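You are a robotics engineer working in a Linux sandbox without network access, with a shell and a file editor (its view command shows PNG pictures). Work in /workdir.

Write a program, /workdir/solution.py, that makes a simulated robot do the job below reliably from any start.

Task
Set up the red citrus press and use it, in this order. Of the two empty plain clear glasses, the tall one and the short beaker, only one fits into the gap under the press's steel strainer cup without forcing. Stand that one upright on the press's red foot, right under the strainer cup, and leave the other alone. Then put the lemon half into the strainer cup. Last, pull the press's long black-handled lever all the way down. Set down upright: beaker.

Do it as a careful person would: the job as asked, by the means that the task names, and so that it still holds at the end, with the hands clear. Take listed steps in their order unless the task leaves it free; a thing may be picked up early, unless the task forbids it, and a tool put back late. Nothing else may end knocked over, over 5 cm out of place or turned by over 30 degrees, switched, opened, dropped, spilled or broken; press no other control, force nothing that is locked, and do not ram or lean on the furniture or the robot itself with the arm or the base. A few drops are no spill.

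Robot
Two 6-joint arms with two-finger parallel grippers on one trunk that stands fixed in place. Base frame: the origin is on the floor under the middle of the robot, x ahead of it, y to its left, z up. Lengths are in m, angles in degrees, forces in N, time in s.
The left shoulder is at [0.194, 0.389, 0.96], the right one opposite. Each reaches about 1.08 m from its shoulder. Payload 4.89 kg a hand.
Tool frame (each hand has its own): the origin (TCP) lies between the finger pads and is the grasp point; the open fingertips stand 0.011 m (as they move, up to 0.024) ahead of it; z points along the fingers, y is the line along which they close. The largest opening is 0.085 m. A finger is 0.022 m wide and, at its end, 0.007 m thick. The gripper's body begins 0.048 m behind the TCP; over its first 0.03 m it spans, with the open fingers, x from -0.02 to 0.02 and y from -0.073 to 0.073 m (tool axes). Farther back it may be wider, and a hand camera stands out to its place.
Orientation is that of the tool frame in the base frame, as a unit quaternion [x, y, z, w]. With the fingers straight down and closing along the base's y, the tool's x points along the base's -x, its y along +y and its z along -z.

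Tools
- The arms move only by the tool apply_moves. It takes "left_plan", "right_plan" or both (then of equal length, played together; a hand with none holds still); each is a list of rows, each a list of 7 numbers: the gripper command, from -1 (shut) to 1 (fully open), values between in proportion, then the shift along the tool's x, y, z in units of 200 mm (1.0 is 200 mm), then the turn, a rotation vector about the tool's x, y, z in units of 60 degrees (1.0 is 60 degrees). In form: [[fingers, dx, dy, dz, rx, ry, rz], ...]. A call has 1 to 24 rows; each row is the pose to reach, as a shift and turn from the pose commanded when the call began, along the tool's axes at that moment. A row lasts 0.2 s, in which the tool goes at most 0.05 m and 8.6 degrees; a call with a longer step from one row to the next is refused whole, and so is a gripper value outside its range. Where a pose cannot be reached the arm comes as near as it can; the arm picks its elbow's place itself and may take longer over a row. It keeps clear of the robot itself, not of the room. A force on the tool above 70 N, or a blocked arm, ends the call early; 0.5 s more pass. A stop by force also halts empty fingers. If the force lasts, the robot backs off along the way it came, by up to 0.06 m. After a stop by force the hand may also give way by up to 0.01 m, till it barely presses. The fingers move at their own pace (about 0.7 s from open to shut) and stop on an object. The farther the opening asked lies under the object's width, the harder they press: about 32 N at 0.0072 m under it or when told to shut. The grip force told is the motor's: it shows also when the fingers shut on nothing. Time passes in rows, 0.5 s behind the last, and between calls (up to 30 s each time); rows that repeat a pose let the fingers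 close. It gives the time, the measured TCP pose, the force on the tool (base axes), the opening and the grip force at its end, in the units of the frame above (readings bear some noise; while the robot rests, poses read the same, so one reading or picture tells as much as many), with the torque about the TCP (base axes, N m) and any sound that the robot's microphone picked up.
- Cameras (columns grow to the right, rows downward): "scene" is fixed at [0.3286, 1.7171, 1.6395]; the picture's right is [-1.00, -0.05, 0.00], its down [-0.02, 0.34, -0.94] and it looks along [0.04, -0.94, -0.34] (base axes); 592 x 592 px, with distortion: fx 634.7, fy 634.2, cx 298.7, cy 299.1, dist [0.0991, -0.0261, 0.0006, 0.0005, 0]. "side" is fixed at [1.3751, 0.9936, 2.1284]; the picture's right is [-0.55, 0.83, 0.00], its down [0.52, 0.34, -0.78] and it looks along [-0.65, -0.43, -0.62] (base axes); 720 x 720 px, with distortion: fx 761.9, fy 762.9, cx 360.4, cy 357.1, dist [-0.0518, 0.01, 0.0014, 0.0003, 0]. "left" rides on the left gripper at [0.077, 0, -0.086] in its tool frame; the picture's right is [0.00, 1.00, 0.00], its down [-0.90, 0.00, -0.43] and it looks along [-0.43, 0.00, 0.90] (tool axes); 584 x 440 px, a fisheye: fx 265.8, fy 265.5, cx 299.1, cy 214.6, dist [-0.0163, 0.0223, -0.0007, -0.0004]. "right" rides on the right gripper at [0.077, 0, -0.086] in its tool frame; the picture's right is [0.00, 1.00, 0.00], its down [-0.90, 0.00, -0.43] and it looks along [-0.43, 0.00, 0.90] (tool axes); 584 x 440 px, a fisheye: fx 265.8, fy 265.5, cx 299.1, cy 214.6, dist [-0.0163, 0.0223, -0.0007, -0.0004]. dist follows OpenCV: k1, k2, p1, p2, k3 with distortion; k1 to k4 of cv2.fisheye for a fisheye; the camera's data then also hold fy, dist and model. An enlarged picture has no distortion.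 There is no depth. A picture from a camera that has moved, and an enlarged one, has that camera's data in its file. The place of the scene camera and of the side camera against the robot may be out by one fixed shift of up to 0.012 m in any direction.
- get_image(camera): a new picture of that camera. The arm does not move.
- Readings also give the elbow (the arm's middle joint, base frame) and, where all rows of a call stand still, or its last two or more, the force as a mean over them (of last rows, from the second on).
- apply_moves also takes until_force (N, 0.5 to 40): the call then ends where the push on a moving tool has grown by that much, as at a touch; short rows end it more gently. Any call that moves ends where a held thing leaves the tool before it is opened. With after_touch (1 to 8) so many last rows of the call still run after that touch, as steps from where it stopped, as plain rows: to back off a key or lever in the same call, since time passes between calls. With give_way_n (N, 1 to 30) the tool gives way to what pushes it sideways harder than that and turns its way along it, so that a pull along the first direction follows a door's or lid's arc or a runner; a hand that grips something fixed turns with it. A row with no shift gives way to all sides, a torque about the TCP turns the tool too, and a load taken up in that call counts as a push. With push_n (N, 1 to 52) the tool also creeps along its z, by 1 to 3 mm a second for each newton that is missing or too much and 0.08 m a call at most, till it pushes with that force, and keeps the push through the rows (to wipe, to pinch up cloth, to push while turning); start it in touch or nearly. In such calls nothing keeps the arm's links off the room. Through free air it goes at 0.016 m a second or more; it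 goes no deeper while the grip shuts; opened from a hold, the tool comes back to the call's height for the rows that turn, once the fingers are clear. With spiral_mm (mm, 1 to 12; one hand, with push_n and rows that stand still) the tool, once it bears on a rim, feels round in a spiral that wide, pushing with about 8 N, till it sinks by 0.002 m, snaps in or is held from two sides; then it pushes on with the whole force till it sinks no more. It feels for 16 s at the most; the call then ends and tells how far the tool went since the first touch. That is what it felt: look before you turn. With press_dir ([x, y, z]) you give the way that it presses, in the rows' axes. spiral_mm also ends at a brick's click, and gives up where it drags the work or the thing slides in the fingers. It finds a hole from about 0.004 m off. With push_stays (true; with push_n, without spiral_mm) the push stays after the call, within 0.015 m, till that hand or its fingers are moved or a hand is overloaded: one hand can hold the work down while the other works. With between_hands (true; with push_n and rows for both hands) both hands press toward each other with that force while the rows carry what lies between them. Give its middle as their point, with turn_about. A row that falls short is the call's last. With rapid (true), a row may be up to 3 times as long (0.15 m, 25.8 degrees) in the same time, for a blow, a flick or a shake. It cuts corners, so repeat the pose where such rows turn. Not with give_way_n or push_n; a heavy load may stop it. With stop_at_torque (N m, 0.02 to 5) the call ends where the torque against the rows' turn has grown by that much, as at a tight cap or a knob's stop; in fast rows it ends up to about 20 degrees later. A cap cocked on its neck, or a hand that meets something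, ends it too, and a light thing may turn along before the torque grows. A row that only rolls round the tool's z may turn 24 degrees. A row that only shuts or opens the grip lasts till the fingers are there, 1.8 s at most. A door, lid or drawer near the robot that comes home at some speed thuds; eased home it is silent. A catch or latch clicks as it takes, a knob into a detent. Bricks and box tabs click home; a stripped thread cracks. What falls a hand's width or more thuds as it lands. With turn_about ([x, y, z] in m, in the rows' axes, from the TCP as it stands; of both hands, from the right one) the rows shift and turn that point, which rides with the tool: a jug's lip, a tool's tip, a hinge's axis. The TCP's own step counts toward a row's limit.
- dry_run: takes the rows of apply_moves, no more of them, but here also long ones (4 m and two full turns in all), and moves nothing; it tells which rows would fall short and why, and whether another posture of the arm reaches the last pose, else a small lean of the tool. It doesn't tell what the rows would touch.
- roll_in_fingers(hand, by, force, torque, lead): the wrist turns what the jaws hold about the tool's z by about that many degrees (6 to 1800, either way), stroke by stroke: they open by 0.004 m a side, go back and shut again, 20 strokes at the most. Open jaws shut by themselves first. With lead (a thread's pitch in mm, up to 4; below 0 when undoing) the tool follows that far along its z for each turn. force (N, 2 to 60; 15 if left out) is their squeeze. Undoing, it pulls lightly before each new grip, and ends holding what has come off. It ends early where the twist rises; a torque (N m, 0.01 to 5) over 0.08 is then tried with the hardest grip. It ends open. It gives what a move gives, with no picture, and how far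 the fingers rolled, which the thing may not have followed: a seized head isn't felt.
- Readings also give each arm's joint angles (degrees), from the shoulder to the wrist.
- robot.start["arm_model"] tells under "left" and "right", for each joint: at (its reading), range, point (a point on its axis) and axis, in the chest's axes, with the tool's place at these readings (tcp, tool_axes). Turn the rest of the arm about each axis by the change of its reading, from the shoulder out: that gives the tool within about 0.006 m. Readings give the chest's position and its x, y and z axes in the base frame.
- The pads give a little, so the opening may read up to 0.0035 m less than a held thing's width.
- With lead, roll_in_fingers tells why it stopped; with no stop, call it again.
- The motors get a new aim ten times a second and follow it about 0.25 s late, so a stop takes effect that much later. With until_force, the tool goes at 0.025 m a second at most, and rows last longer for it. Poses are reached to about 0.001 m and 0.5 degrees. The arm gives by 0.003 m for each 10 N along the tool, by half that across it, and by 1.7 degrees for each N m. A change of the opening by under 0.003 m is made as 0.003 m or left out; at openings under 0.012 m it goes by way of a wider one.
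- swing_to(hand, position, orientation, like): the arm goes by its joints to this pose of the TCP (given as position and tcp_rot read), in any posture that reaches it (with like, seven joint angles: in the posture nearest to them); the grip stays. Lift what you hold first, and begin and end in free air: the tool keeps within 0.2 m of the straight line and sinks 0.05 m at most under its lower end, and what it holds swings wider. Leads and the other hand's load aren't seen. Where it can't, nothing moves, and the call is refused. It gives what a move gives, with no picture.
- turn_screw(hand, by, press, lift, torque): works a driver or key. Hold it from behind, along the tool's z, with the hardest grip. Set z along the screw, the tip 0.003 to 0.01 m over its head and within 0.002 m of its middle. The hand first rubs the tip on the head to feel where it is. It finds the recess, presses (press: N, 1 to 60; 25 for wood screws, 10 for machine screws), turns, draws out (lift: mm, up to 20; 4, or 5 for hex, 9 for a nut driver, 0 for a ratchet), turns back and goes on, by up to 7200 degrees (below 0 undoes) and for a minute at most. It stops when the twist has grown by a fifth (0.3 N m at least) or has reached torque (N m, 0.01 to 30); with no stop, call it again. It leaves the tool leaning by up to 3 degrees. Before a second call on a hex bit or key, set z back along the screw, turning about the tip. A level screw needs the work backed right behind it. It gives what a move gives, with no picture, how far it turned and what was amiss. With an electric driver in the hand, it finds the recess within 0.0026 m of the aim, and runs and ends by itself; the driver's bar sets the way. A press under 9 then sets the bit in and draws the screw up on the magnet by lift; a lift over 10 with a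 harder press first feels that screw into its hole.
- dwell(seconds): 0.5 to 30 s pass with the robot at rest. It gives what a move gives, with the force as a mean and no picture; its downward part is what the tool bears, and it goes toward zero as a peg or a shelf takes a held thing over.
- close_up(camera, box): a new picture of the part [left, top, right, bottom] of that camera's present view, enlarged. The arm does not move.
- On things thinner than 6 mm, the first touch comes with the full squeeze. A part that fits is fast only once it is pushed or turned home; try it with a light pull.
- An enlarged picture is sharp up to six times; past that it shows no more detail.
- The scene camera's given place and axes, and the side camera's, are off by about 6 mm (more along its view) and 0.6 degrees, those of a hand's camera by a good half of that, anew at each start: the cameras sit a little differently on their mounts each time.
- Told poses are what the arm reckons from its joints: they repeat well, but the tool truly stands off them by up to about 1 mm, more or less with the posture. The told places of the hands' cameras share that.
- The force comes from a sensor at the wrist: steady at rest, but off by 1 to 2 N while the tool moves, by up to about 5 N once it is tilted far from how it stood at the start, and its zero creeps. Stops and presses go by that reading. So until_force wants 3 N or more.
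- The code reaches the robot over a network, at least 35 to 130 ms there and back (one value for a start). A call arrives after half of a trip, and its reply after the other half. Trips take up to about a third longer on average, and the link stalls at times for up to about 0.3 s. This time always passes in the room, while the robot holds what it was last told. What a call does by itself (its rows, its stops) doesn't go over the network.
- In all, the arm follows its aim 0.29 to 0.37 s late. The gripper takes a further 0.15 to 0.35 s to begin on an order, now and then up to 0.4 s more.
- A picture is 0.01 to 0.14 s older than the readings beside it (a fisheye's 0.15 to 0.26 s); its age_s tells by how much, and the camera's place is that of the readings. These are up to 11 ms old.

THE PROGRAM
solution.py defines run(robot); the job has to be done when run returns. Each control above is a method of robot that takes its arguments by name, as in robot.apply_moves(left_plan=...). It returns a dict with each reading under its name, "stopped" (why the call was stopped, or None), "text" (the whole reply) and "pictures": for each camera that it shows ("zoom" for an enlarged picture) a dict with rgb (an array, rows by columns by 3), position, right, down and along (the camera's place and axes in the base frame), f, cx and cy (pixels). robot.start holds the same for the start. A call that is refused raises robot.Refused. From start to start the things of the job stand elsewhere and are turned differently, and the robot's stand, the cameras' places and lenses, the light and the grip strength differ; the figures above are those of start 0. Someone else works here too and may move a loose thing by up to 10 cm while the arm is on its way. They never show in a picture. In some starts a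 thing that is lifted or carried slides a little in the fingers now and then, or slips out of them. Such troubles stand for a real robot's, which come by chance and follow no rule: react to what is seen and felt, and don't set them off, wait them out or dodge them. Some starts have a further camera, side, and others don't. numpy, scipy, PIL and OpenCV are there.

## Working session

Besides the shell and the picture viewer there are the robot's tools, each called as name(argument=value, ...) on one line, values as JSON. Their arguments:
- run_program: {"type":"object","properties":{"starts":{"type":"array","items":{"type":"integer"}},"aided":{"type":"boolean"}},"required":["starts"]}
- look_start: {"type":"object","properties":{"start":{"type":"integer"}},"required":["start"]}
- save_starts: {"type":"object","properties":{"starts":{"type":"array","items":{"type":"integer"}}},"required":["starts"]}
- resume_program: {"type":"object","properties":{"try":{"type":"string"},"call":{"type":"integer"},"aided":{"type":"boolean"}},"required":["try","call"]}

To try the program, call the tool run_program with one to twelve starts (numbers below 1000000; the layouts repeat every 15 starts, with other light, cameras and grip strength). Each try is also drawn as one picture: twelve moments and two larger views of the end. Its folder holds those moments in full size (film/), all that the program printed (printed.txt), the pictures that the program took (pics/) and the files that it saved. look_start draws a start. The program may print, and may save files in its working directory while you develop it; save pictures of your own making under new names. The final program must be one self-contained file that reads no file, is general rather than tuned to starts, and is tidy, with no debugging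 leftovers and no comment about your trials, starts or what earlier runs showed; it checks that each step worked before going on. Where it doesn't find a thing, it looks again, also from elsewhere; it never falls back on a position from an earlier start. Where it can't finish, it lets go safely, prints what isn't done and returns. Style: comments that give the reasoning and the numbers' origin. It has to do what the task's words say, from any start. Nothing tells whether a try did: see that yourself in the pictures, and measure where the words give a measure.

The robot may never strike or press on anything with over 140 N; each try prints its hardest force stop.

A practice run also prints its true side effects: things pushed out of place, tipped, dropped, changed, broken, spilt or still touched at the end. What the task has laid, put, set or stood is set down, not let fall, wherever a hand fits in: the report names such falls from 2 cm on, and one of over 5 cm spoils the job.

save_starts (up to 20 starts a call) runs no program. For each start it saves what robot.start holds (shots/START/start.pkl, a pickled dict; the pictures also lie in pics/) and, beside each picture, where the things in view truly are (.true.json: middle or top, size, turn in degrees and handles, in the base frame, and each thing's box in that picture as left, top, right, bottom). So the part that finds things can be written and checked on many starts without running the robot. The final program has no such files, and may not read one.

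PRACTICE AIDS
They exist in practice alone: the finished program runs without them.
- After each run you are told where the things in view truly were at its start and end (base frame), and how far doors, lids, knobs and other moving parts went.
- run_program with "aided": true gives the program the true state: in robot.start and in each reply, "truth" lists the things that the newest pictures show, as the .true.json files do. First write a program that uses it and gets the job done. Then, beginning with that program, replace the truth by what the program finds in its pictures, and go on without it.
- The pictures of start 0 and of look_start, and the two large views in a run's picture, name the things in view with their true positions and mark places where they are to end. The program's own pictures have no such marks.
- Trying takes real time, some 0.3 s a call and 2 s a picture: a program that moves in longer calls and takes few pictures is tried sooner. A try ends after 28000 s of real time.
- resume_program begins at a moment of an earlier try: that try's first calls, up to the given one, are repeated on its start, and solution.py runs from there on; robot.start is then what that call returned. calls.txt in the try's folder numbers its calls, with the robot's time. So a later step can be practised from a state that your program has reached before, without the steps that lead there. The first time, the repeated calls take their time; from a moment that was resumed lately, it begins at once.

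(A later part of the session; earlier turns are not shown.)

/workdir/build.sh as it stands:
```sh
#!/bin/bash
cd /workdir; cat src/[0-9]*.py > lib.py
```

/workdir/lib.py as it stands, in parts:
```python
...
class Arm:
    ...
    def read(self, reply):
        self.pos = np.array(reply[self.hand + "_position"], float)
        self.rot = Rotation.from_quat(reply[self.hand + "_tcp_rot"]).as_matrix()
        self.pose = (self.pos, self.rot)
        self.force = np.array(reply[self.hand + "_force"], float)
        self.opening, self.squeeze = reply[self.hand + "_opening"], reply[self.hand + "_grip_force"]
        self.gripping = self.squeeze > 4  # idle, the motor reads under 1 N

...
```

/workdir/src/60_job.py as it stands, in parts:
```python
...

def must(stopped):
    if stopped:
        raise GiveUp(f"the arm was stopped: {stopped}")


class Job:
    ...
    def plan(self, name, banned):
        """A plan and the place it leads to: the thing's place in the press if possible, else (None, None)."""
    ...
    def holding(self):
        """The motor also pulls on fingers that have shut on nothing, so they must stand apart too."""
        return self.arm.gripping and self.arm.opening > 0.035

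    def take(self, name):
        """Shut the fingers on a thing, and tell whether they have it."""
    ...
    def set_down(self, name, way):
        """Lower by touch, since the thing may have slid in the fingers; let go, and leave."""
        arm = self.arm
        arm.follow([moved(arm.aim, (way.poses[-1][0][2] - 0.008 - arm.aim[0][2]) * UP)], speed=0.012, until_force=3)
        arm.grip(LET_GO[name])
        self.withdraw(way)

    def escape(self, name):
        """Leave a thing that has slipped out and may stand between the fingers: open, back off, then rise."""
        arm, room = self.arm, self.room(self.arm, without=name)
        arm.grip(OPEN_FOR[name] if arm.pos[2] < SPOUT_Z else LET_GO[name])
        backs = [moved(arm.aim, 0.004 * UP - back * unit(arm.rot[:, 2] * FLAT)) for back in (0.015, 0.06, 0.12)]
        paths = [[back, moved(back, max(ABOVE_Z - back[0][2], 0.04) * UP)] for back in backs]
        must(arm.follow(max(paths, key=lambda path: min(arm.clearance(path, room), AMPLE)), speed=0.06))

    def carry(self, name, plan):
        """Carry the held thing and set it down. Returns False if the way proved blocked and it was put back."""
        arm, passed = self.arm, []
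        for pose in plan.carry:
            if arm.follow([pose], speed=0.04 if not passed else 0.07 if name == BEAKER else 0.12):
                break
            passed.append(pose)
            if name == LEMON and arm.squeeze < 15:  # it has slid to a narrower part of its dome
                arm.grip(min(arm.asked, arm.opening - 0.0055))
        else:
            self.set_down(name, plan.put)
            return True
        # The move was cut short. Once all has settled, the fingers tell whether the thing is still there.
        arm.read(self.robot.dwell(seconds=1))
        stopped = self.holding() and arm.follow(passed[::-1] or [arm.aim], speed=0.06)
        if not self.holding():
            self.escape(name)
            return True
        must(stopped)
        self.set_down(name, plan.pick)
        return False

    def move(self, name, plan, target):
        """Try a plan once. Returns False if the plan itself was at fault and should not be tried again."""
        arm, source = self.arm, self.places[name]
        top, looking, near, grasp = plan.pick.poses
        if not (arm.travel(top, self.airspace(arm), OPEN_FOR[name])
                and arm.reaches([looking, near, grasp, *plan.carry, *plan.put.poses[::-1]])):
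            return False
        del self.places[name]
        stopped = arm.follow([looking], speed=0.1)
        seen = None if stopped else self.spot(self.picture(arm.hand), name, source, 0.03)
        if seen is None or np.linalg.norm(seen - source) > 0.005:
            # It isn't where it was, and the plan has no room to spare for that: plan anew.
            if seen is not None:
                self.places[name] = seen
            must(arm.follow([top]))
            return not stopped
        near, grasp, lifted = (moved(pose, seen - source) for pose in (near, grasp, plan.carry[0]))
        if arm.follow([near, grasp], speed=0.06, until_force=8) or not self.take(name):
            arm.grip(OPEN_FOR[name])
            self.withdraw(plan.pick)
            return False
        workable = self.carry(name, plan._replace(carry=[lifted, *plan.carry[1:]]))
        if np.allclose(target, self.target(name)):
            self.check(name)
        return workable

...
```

```bash
cd /workdir && python3 rep.py 028 1501 1507; python3 -c "print([n*77%360 for n in (3005,3010)])"
```

```text
1501(1) l.97 S[l0.9,b0.3,tFalse] b?.19 | l.97 S[l0.1,b2.1,t2.5] b.55 INJ [0.011 0.004 0.   ] b.63 | b.60 b.56 | l.97 S[b0.3,l1.1,t2.7] l.91 l.77 | b.59 right(0,0,1)True off 0/1 S30 F37 min-0.0
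1507(7) l.98 S[l2.0,b0.8,t1.9] b.73 | l.98 S[l1.5,b1.5,t0.2] b.74 INJ [-0.006  0.01   0.   ] b.64 | b.74 b.60 | l.98 S[b1.7,l2.0,t1.9] l.97 l.83 | b.63 right(0,0,1)True off 0/3 S32 F29 min-0.0
[265, 290]
```

```bash
cd /workdir && ./build.sh && cp lib.py solution.py && python3 -m pyflakes solution.py 2>&1 | head; awk 'length>120' solution.py | wc -l; grep -n -i -E "start [0-9]|trial|run [0-9]|layout|earlier" solution.py | head
```

```text
python3.13: No module named pyflakes
0
```

run_program(starts=[100])

```text
start 100: the program ran to its end; ended at 178 s after 128 calls; force stops 0; side effects: none; picture: runs/029_start100/film.png
truly, at the start (base frame, m): juice beaker middle [0.842, 0.185, 0.943], turned -130.0 degrees; foot of the press top [0.7, -0.04, 0.912], turned 0.0 degrees; lemon half middle [0.793, 0.375, 0.94], turned 145.0 degrees; press's strainer top [0.7, -0.04, 1.075], turned 0.0 degrees; press lever middle [0.7, -0.151, 1.298], turned to 100.0 degrees (shut 100.0, open 0.0); syrup pump middle [0.865, -0.051, 1.094], slid to -0.0 (shut 0.0, open 0.013)
truly, at the end (base frame, m): juice beaker middle [0.7, -0.039, 0.955], turned -130.0 degrees; foot of the press top [0.7, -0.04, 0.912], turned 0.0 degrees; lemon half middle [0.701, -0.038, 1.093], turned 145.0 degrees; press's strainer top [0.7, -0.04, 1.075], turned 0.0 degrees; press lever middle [0.7, -0.151, 1.298], turned to 100.0 degrees (shut 100.0, open 0.0); syrup pump middle [0.865, -0.051, 1.094], slid to -0.0 (shut 0.0, open 0.013)
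truly, parts that move: press lever turns from 100 (shut) to 0 (open) degrees: 100 at the start, -0 to 100 on the way, 100 at the end; syrup pump slides from 0 (shut) to 13 (open) mm: -0 at the start, -0 to -0 on the way, -0 at the end
Done: the beaker and the lemon half are in place, and the lever went all the way down.
```

View /workdir/runs/029_start100/film.png

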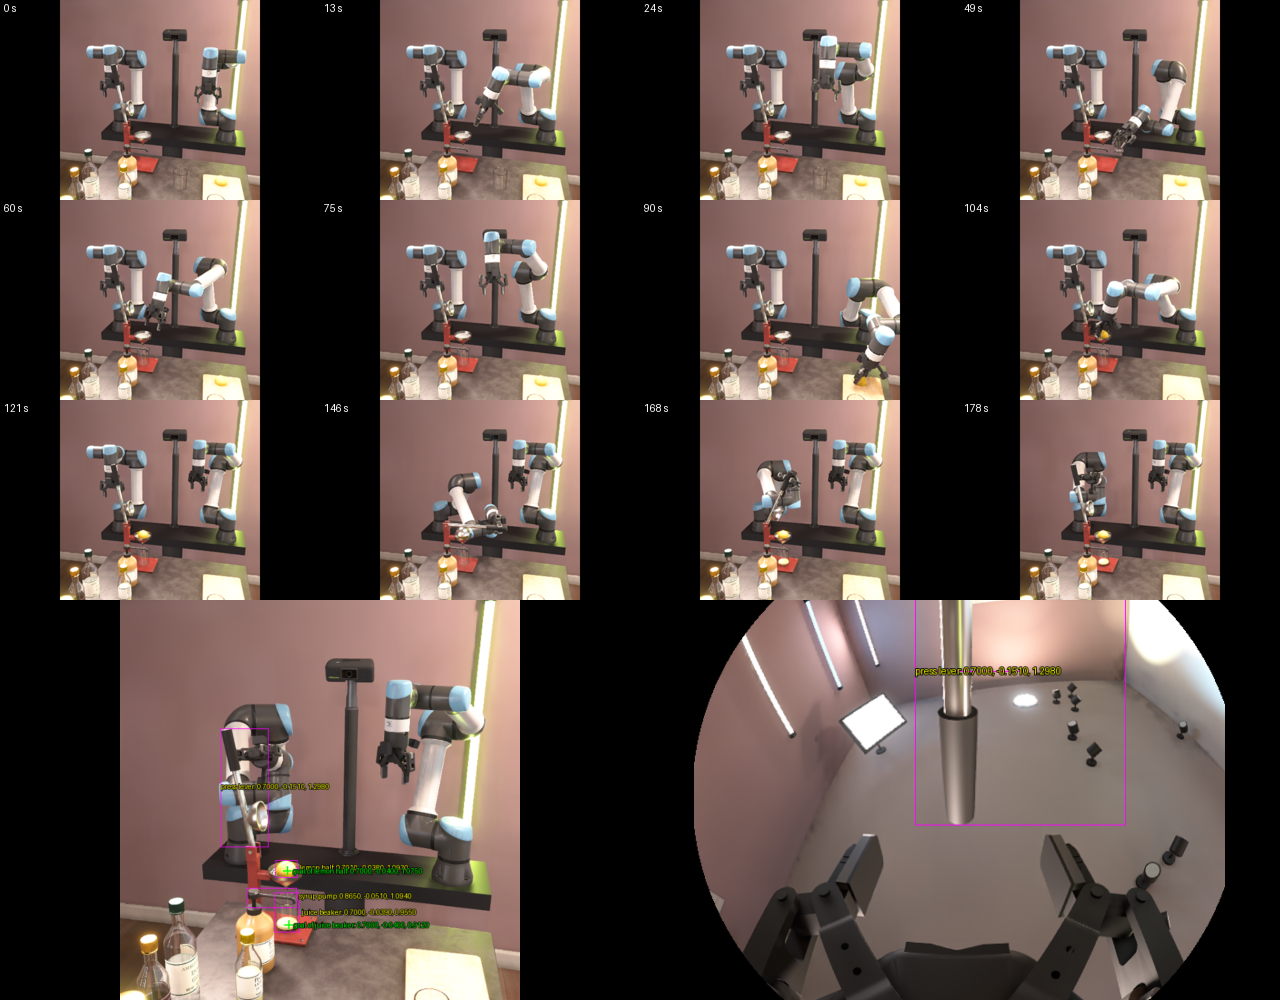

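run_program(starts=[101,102,103,104,105,106,107,108,109,110,111,112])

```text
start 101: the program ran to its end; ended at 178 s after 129 calls; force stops 0; side effects: none; picture: runs/030_start101/film.png
truly, at the start (base frame, m): juice beaker middle [0.866, 0.16, 0.943], turned -160.0 degrees; foot of the press top [0.65, -0.04, 0.912], turned 0.0 degrees; lemon half middle [0.835, 0.367, 0.94], turned 166.0 degrees; press's strainer top [0.65, -0.04, 1.075], turned 0.0 degrees; press lever middle [0.65, -0.151, 1.298], turned to 100.0 degrees (shut 100.0, open 0.0); wooden board middle [0.75, 0.343, 0.911], turned 3.0 degrees; syrup pump middle [0.815, -0.051, 1.094], slid to -0.0 (shut 0.0, open 0.013)
truly, at the end (base frame, m): juice beaker middle [0.651, -0.038, 0.955], turned -169.0 degrees; foot of the press top [0.65, -0.04, 0.912], turned 0.0 degrees; lemon half middle [0.651, -0.04, 1.092], turned 166.0 degrees; press's strainer top [0.65, -0.04, 1.075], turned 0.0 degrees; press lever middle [0.65, -0.151, 1.298], turned to 100.0 degrees (shut 100.0, open 0.0); syrup pump middle [0.815, -0.051, 1.094], slid to -0.0 (shut 0.0, open 0.013)
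truly, parts that move: press lever turns from 100 (shut) to 0 (open) degrees: 100 at the start, -0 to 100 on the way, 100 at the end; syrup pump slides from 0 (shut) to 13 (open) mm: -0 at the start, -0 to -0 on the way, -0 at the end; second bar drawer unit drawer slides from 0 (shut) to 475 (open) mm: 0 at the start, 0 to 0 on the way, 0 at the end
Done: the beaker and the lemon half are in place, and the lever went all the way down.

start 102: the program ran to its end; ended at 177 s after 127 calls; force stops 0; side effects: none; picture: runs/030_start102/film.png
truly, at the start (base frame, m): juice beaker middle [0.699, 0.211, 0.943], turned 93.0 degrees; foot of the press top [0.7, -0.04, 0.912], turned 0.0 degrees; lemon half middle [0.752, 0.332, 0.94], turned 164.0 degrees; press's strainer top [0.7, -0.04, 1.075], turned 0.0 degrees; press lever middle [0.7, -0.151, 1.298], turned to 100.0 degrees (shut 100.0, open 0.0); wooden board middle [0.688, 0.385, 0.911], turned 3.0 degrees; syrup pump middle [0.865, -0.051, 1.094], slid to -0.0 (shut 0.0, open 0.013)
truly, at the end (base frame, m): juice beaker middle [0.701, -0.039, 0.955], turned 93.0 degrees; foot of the press top [0.7, -0.04, 0.912], turned 0.0 degrees; lemon half middle [0.702, -0.039, 1.093], turned 159.0 degrees; press's strainer top [0.7, -0.04, 1.075], turned 0.0 degrees; press lever middle [0.7, -0.151, 1.298], turned to 100.0 degrees (shut 100.0, open 0.0); syrup pump middle [0.865, -0.051, 1.094], slid to -0.0 (shut 0.0, open 0.013)
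truly, parts that move: press lever turns from 100 (shut) to 0 (open) degrees: 100 at the start, -0 to 100 on the way, 100 at the end; syrup pump slides from 0 (shut) to 13 (open) mm: -0 at the start, -0 to -0 on the way, -0 at the end
Done: the beaker and the lemon half are in place, and the lever went all the way down.

start 103: the program ran to its end; ended at 168 s after 127 calls; force stops 0; side effects: none; picture: runs/030_start103/film.png
truly, at the start (base frame, m): juice beaker middle [0.684, 0.145, 0.943], turned -104.0 degrees; foot of the press top [0.7, -0.04, 0.912], turned 0.0 degrees; lemon half middle [0.764, 0.32, 0.94], turned 42.0 degrees; press's strainer top [0.7, -0.04, 1.075], turned 0.0 degrees; press lever middle [0.7, -0.151, 1.298], turned to 100.0 degrees (shut 100.0, open 0.0); wooden board middle [0.8, 0.329, 0.911], turned 3.0 degrees; syrup pump middle [0.865, -0.051, 1.094], slid to -0.0 (shut 0.0, open 0.013)
truly, at the end (base frame, m): juice beaker middle [0.702, -0.04, 0.955], turned -104.0 degrees; foot of the press top [0.7, -0.04, 0.912], turned 0.0 degrees; lemon half middle [0.701, -0.039, 1.093], turned 42.0 degrees; press's strainer top [0.7, -0.04, 1.075], turned 0.0 degrees; press lever middle [0.7, -0.151, 1.298], turned to 100.0 degrees (shut 100.0, open 0.0); syrup pump middle [0.865, -0.051, 1.094], slid to -0.0 (shut 0.0, open 0.013)
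truly, parts that move: press lever turns from 100 (shut) to 0 (open) degrees: 100 at the start, 0 to 100 on the way, 100 at the end; syrup pump slides from 0 (shut) to 13 (open) mm: -0 at the start, -0 to -0 on the way, -0 at the end
Done: the beaker and the lemon half are in place, and the lever went all the way down.

start 104: the program ran to its end; ended at 249 s after 193 calls; force stops 0; side effects: none; picture: runs/030_start104/film.png
truly, at the start (base frame, m): juice beaker middle [0.926, 0.075, 0.943], turned 139.0 degrees; foot of the press top [0.7, -0.09, 0.912], turned 0.0 degrees; lemon half middle [0.784, 0.232, 0.94], turned -53.0 degrees; press's strainer top [0.7, -0.09, 1.075], turned 0.0 degrees; press lever middle [0.7, -0.201, 1.298], turned to 100.0 degrees (shut 100.0, open 0.0); syrup pump middle [0.865, -0.101, 1.094], slid to -0.0 (shut 0.0, open 0.013); wooden board middle [0.8, 0.249, 0.911], turned 3.0 degrees
truly, at the end (base frame, m): juice beaker middle [0.702, -0.09, 0.955], turned 140.0 degrees; foot of the press top [0.7, -0.09, 0.912], turned 0.0 degrees; lemon half middle [0.701, -0.089, 1.092], turned -53.0 degrees; press's strainer top [0.7, -0.09, 1.075], turned 0.0 degrees; press lever middle [0.7, -0.201, 1.298], turned to 100.0 degrees (shut 100.0, open 0.0); syrup pump middle [0.865, -0.101, 1.094], slid to -0.0 (shut 0.0, open 0.013)
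truly, parts that move: press lever turns from 100 (shut) to 0 (open) degrees: 100 at the start, -0 to 100 on the way, 100 at the end; syrup pump slides from 0 (shut) to 13 (open) mm: -0 at the start, -0 to -0 on the way, -0 at the end
Done: the beaker and the lemon half are in place, and the lever went all the way down.

start 105: the program ran to its end; ended at 165 s after 123 calls; force stops 0; side effects: none; picture: runs/030_start105/film.png
truly, at the start (base frame, m): juice beaker middle [0.513, 0.641, 0.943], turned 67.0 degrees; foot of the press top [0.488, 0.502, 0.912], turned 45.0 degrees; lemon half middle [0.305, 0.84, 0.94], turned 22.0 degrees; press's strainer top [0.488, 0.502, 1.075], turned 45.0 degrees; press lever middle [0.566, 0.424, 1.298], turned to 100.0 degrees (shut 100.0, open 0.0)
truly, at the end (base frame, m): juice beaker middle [0.488, 0.502, 0.955], turned 67.0 degrees; foot of the press top [0.488, 0.502, 0.912], turned 45.0 degrees; lemon half middle [0.488, 0.504, 1.092], turned 22.0 degrees; press's strainer top [0.488, 0.502, 1.075], turned 45.0 degrees; press lever middle [0.566, 0.424, 1.298], turned to 100.0 degrees (shut 100.0, open 0.0)
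truly, parts that move: press lever turns from 100 (shut) to 0 (open) degrees: 100 at the start, -0 to 100 on the way, 100 at the end; syrup pump slides from 0 (shut) to 13 (open) mm: -0 at the start, -0 to -0 on the way, -0 at the end
Done: the beaker and the lemon half are in place, and the lever went all the way down.

start 106: the program ran to its end; ended at 226 s after 173 calls; force stops 0; side effects: none; picture: runs/030_start106/film.png
truly, at the start (base frame, m): juice beaker middle [0.662, 0.078, 0.943], turned 159.0 degrees; foot of the press top [0.7, -0.09, 0.912], turned 0.0 degrees; lemon half middle [0.893, 0.403, 0.94], turned 91.0 degrees; press's strainer top [0.7, -0.09, 1.075], turned 0.0 degrees; press lever middle [0.7, -0.201, 1.298], turned to 100.0 degrees (shut 100.0, open 0.0); syrup pump middle [0.865, -0.101, 1.094], slid to -0.0 (shut 0.0, open 0.013)
truly, at the end (base frame, m): juice beaker middle [0.7, -0.09, 0.955], turned 161.0 degrees; foot of the press top [0.7, -0.09, 0.912], turned 0.0 degrees; lemon half middle [0.7, -0.088, 1.092], turned 91.0 degrees; press's strainer top [0.7, -0.09, 1.075], turned 0.0 degrees; press lever middle [0.7, -0.201, 1.298], turned to 100.0 degrees (shut 100.0, open 0.0); syrup pump middle [0.865, -0.101, 1.094], slid to -0.0 (shut 0.0, open 0.013)
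truly, parts that move: press lever turns from 100 (shut) to 0 (open) degrees: 100 at the start, -0 to 100 on the way, 100 at the end; syrup pump slides from 0 (shut) to 13 (open) mm: -0 at the start, -0 to -0 on the way, -0 at the end; top bar drawer unit drawer slides from 0 (shut) to 475 (open) mm: 0 at the start, 0 to 0 on the way, 0 at the end; second bar drawer unit drawer slides from 0 (shut) to 475 (open) mm: 0 at the start, 0 to 0 on the way, 0 at the end
Done: the beaker and the lemon half are in place, and the lever went all the way down.

start 107: the program ran to its end; ended at 222 s after 171 calls; force stops 0; side effects: none; picture: runs/030_start107/film.png
truly, at the start (base frame, m): juice beaker middle [0.829, 0.139, 0.943], turned 98.0 degrees; foot of the press top [0.65, 0.01, 0.912], turned 0.0 degrees; lemon half middle [0.75, 0.398, 0.94], turned -31.0 degrees; press's strainer top [0.65, 0.01, 1.075], turned 0.0 degrees; press lever middle [0.65, -0.101, 1.298], turned to 100.0 degrees (shut 100.0, open 0.0); wooden board middle [0.75, 0.398, 0.911], turned 3.0 degrees; syrup pump middle [0.815, -0.001, 1.094], slid to -0.0 (shut 0.0, open 0.013)
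truly, at the end (base frame, m): juice beaker middle [0.649, 0.009, 0.955], turned 98.0 degrees; foot of the press top [0.65, 0.01, 0.912], turned 0.0 degrees; lemon half middle [0.651, 0.011, 1.092], turned -31.0 degrees; press's strainer top [0.65, 0.01, 1.075], turned 0.0 degrees; press lever middle [0.65, -0.101, 1.298], turned to 100.0 degrees (shut 100.0, open 0.0); syrup pump middle [0.815, -0.001, 1.094], slid to -0.0 (shut 0.0, open 0.013)
truly, parts that move: press lever turns from 100 (shut) to 0 (open) degrees: 100 at the start, -0 to 100 on the way, 100 at the end; syrup pump slides from 0 (shut) to 13 (open) mm: -0 at the start, -0 to -0 on the way, -0 at the end
Done: the beaker and the lemon half are in place, and the lever went all the way down.

start 108: the program ran to its end; ended at 166 s after 124 calls; force stops 0; side effects: none; picture: runs/030_start108/film.png
truly, at the start (base frame, m): juice beaker middle [0.748, 0.181, 0.943], turned -13.0 degrees; foot of the press top [0.65, 0.01, 0.912], turned 0.0 degrees; lemon half middle [0.88, 0.448, 0.94], turned 108.0 degrees; press's strainer top [0.65, 0.01, 1.075], turned 0.0 degrees; press lever middle [0.65, -0.101, 1.298], turned to 100.0 degrees (shut 100.0, open 0.0); syrup pump middle [0.815, -0.001, 1.094], slid to -0.0 (shut 0.0, open 0.013)
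truly, at the end (base frame, m): juice beaker middle [0.652, 0.01, 0.955], turned -13.0 degrees; foot of the press top [0.65, 0.01, 0.912], turned 0.0 degrees; lemon half middle [0.651, 0.011, 1.092], turned 108.0 degrees; press's strainer top [0.65, 0.01, 1.075], turned 0.0 degrees; press lever middle [0.65, -0.101, 1.298], turned to 100.0 degrees (shut 100.0, open 0.0); syrup pump middle [0.815, -0.001, 1.094], slid to -0.0 (shut 0.0, open 0.013)
truly, parts that move: press lever turns from 100 (shut) to 0 (open) degrees: 100 at the start, -0 to 100 on the way, 100 at the end; syrup pump slides from 0 (shut) to 13 (open) mm: -0 at the start, -0 to -0 on the way, -0 at the end; top bar drawer unit drawer slides from 0 (shut) to 475 (open) mm: 0 at the start, 0 to 0 on the way, 0 at the end; second bar drawer unit drawer slides from 0 (shut) to 475 (open) mm: 0 at the start, 0 to 0 on the way, 0 at the end
Done: the beaker and the lemon half are in place, and the lever went all the way down.

start 109: the program ran to its end; ended at 188 s after 155 calls; force stops 0; side effects: none; picture: runs/030_start109/film.png
truly, at the start (base frame, m): juice beaker middle [0.853, 0.213, 0.943], turned -144.0 degrees; foot of the press top [0.7, 0.01, 0.912], turned 0.0 degrees; lemon half middle [0.821, 0.374, 0.94], turned 14.0 degrees; press's strainer top [0.7, 0.01, 1.075], turned 0.0 degrees; press lever middle [0.7, -0.101, 1.298], turned to 100.0 degrees (shut 100.0, open 0.0)
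truly, at the end (base frame, m): juice beaker middle [0.699, 0.01, 0.955], turned -143.0 degrees; foot of the press top [0.7, 0.01, 0.912], turned 0.0 degrees; lemon half middle [0.7, 0.011, 1.092], turned 13.0 degrees; press's strainer top [0.7, 0.01, 1.075], turned 0.0 degrees; press lever middle [0.7, -0.101, 1.298], turned to 100.0 degrees (shut 100.0, open 0.0); syrup pump middle [0.865, -0.001, 1.094], slid to -0.0 (shut 0.0, open 0.013)
truly, parts that move: press lever turns from 100 (shut) to 0 (open) degrees: 100 at the start, 0 to 100 on the way, 100 at the end; syrup pump slides from 0 (shut) to 13 (open) mm: -0 at the start, -0 to -0 on the way, -0 at the end
Done: the beaker and the lemon half are in place, and the lever went all the way down.

start 110: the program ran to its end; ended at 178 s after 127 calls; force stops 0; side effects: none; picture: runs/030_start110/film.png
truly, at the start (base frame, m): juice beaker middle [0.852, 0.072, 0.943], turned 65.0 degrees; foot of the press top [0.7, -0.04, 0.912], turned 0.0 degrees; lemon half middle [0.786, 0.334, 0.94], turned -60.0 degrees; press's strainer top [0.7, -0.04, 1.075], turned 0.0 degrees; press lever middle [0.7, -0.151, 1.298], turned to 100.0 degrees (shut 100.0, open 0.0); syrup pump middle [0.865, -0.051, 1.094], slid to -0.0 (shut 0.0, open 0.013)
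truly, at the end (base frame, m): juice beaker middle [0.7, -0.041, 0.955], turned 65.0 degrees; foot of the press top [0.7, -0.04, 0.912], turned 0.0 degrees; lemon half middle [0.7, -0.039, 1.092], turned -59.0 degrees; press's strainer top [0.7, -0.04, 1.075], turned 0.0 degrees; press lever middle [0.7, -0.151, 1.298], turned to 100.0 degrees (shut 100.0, open 0.0); syrup pump middle [0.865, -0.051, 1.094], slid to -0.0 (shut 0.0, open 0.013)
truly, parts that move: press lever turns from 100 (shut) to 0 (open) degrees: 100 at the start, -0 to 100 on the way, 100 at the end; syrup pump slides from 0 (shut) to 13 (open) mm: -0 at the start, -0 to -0 on the way, -0 at the end
Done: the beaker and the lemon half are in place, and the lever went all the way down.

start 111: the program ran to its end; ended at 186 s after 136 calls; force stops 0; side effects: none; picture: runs/030_start111/film.png
truly, at the start (base frame, m): juice beaker middle [0.751, 0.088, 0.943], turned 46.0 degrees; foot of the press top [0.65, -0.04, 0.912], turned 0.0 degrees; lemon half middle [0.815, 0.242, 0.94], turned 67.0 degrees; press's strainer top [0.65, -0.04, 1.075], turned 0.0 degrees; press lever middle [0.65, -0.151, 1.298], turned to 100.0 degrees (shut 100.0, open 0.0); wooden board middle [0.75, 0.284, 0.911], turned 3.0 degrees; syrup pump middle [0.815, -0.051, 1.094], slid to -0.0 (shut 0.0, open 0.013)
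truly, at the end (base frame, m): juice beaker middle [0.651, -0.04, 0.955], turned 46.0 degrees; foot of the press top [0.65, -0.04, 0.912], turned 0.0 degrees; lemon half middle [0.651, -0.038, 1.092], turned 68.0 degrees; press's strainer top [0.65, -0.04, 1.075], turned 0.0 degrees; press lever middle [0.65, -0.151, 1.298], turned to 100.0 degrees (shut 100.0, open 0.0); syrup pump middle [0.815, -0.051, 1.094], slid to -0.0 (shut 0.0, open 0.013)
truly, parts that move: press lever turns from 100 (shut) to 0 (open) degrees: 100 at the start, -0 to 100 on the way, 100 at the end; syrup pump slides from 0 (shut) to 13 (open) mm: -0 at the start, -0 to -0 on the way, -0 at the end
Done: the beaker and the lemon half are in place, and the lever went all the way down.

start 112: the program ran to its end; ended at 226 s after 165 calls; force stops 0; side effects: none; picture: runs/030_start112/film.png
truly, at the start (base frame, m): juice beaker middle [0.363, 0.561, 0.943], turned 179.0 degrees; foot of the press top [0.523, 0.396, 0.912], turned 45.0 degrees; lemon half middle [0.286, 0.803, 0.94], turned 57.0 degrees; press's strainer top [0.523, 0.396, 1.075], turned 45.0 degrees; press lever middle [0.601, 0.318, 1.298], turned to 100.0 degrees (shut 100.0, open 0.0)
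truly, at the end (base frame, m): juice beaker middle [0.523, 0.396, 0.955], turned 179.0 degrees; foot of the press top [0.523, 0.396, 0.912], turned 45.0 degrees; lemon half middle [0.524, 0.397, 1.093], turned 57.0 degrees; press's strainer top [0.523, 0.396, 1.075], turned 45.0 degrees; press lever middle [0.601, 0.318, 1.298], turned to 100.0 degrees (shut 100.0, open 0.0); syrup pump middle [0.648, 0.505, 1.094], slid to -0.0 (shut 0.0, open 0.013)
truly, parts that move: press lever turns from 100 (shut) to 0 (open) degrees: 100 at the start, -0 to 100 on the way, 100 at the end; syrup pump slides from 0 (shut) to 13 (open) mm: -0 at the start, -0 to -0 on the way, -0 at the end; second bar drawer unit drawer slides from 0 (shut) to 475 (open) mm: 0 at the start, 0 to 0 on the way, 0 at the end
Done: the beaker and the lemon half are in place, and the lever went all the way down.
```

```bash
cd /workdir; ls runs/030_start104; head -c 900 runs/030_start104/calls.txt; echo; grep -c . runs/030_start104/calls.txt; grep -i -h -o -E "(stopped|heard|left the)[^;]{0,60}" runs/030_start*/calls.txt | sort | uniq -c | sort -rn | head
```

```text
calls.txt
film
film.png
pics
printed.txt
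solution.py
1 0.4 s close_up
2 0.5 s close_up
3 0.5 s close_up
4 0.6 s close_up
5 3.3 s apply_moves
6 4.4 s dwell
7 4.4 s get_image
8 4.7 s close_up
9 7.7 s apply_moves
10 8.8 s dwell
11 8.9 s get_image
12 8.9 s close_up
13 12.8 s apply_moves
14 13.9 s dwell
15 14.0 s get_image
16 14.0 s close_up
17 18.6 s apply_moves
18 19.6 s dwell
19 19.7 s get_image
20 20.0 s close_up
21 20.1 s close_up
22 20.2 s close_up
23 20.2 s close_up
24 20.3 s close_up
25 20.4 s close_up
26 22.9 s close_up
27 23.0 s close_up
28 24.1 s close_up
29 26.3 s apply_moves
30 27.4 s dwell
31 27.5 s get_image
32 27.8 s close_up
33 27.8 s close_up
34 27.9 s close_up
35 28.0 s close_up
36 28.1 s close_up
37 28.1 s close_up
38 36.8 s apply_moves
39 36.8 s dry_run
40 38.6 s apply_moves
41 39.6 s dwell
42 39.7 s get_image
43 39.8 s close_up
44 41.3 s apply_moves
45 44.8 s apply_moves
46 45.9 s dwell
47 46.0 s get_image
48 46.2 s close_
193
```

```bash
cd /workdir && cp solution.py old/solution_ok_13of13.py && python3 - <<'E'
p='src/60_job.py'; s=open(p).read()
s=s.replace('''        if not self.holding():
            self.escape(name)
''','''        if not self.holding():
            print(f"The {name} slipped out of the fingers.")
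            self.escape(name)
''')
s=s.replace('''        must(stopped)
        self.set_down(name, plan.pick)
''','''        must(stopped)
        print(f"The way with the {name} was blocked, so it is put back.")
        self.set_down(name, plan.pick)
''')
s=s.replace('''            # It isn't where it was, and the plan has no room to spare for that: plan anew.
''','''            # The plan has no room to spare for a thing that stands elsewhere, so it is made anew.
            print(f"The {name} is not where it was seen.")
''')
s=s.replace('''or not self.take(name):
''','''or not self.take(name):
            print(f"The fingers missed the {name}.")
''')
open(p,'w').write(s)
E
./build.sh; cp devsol.py solution.py
```

```text
(no output)
```

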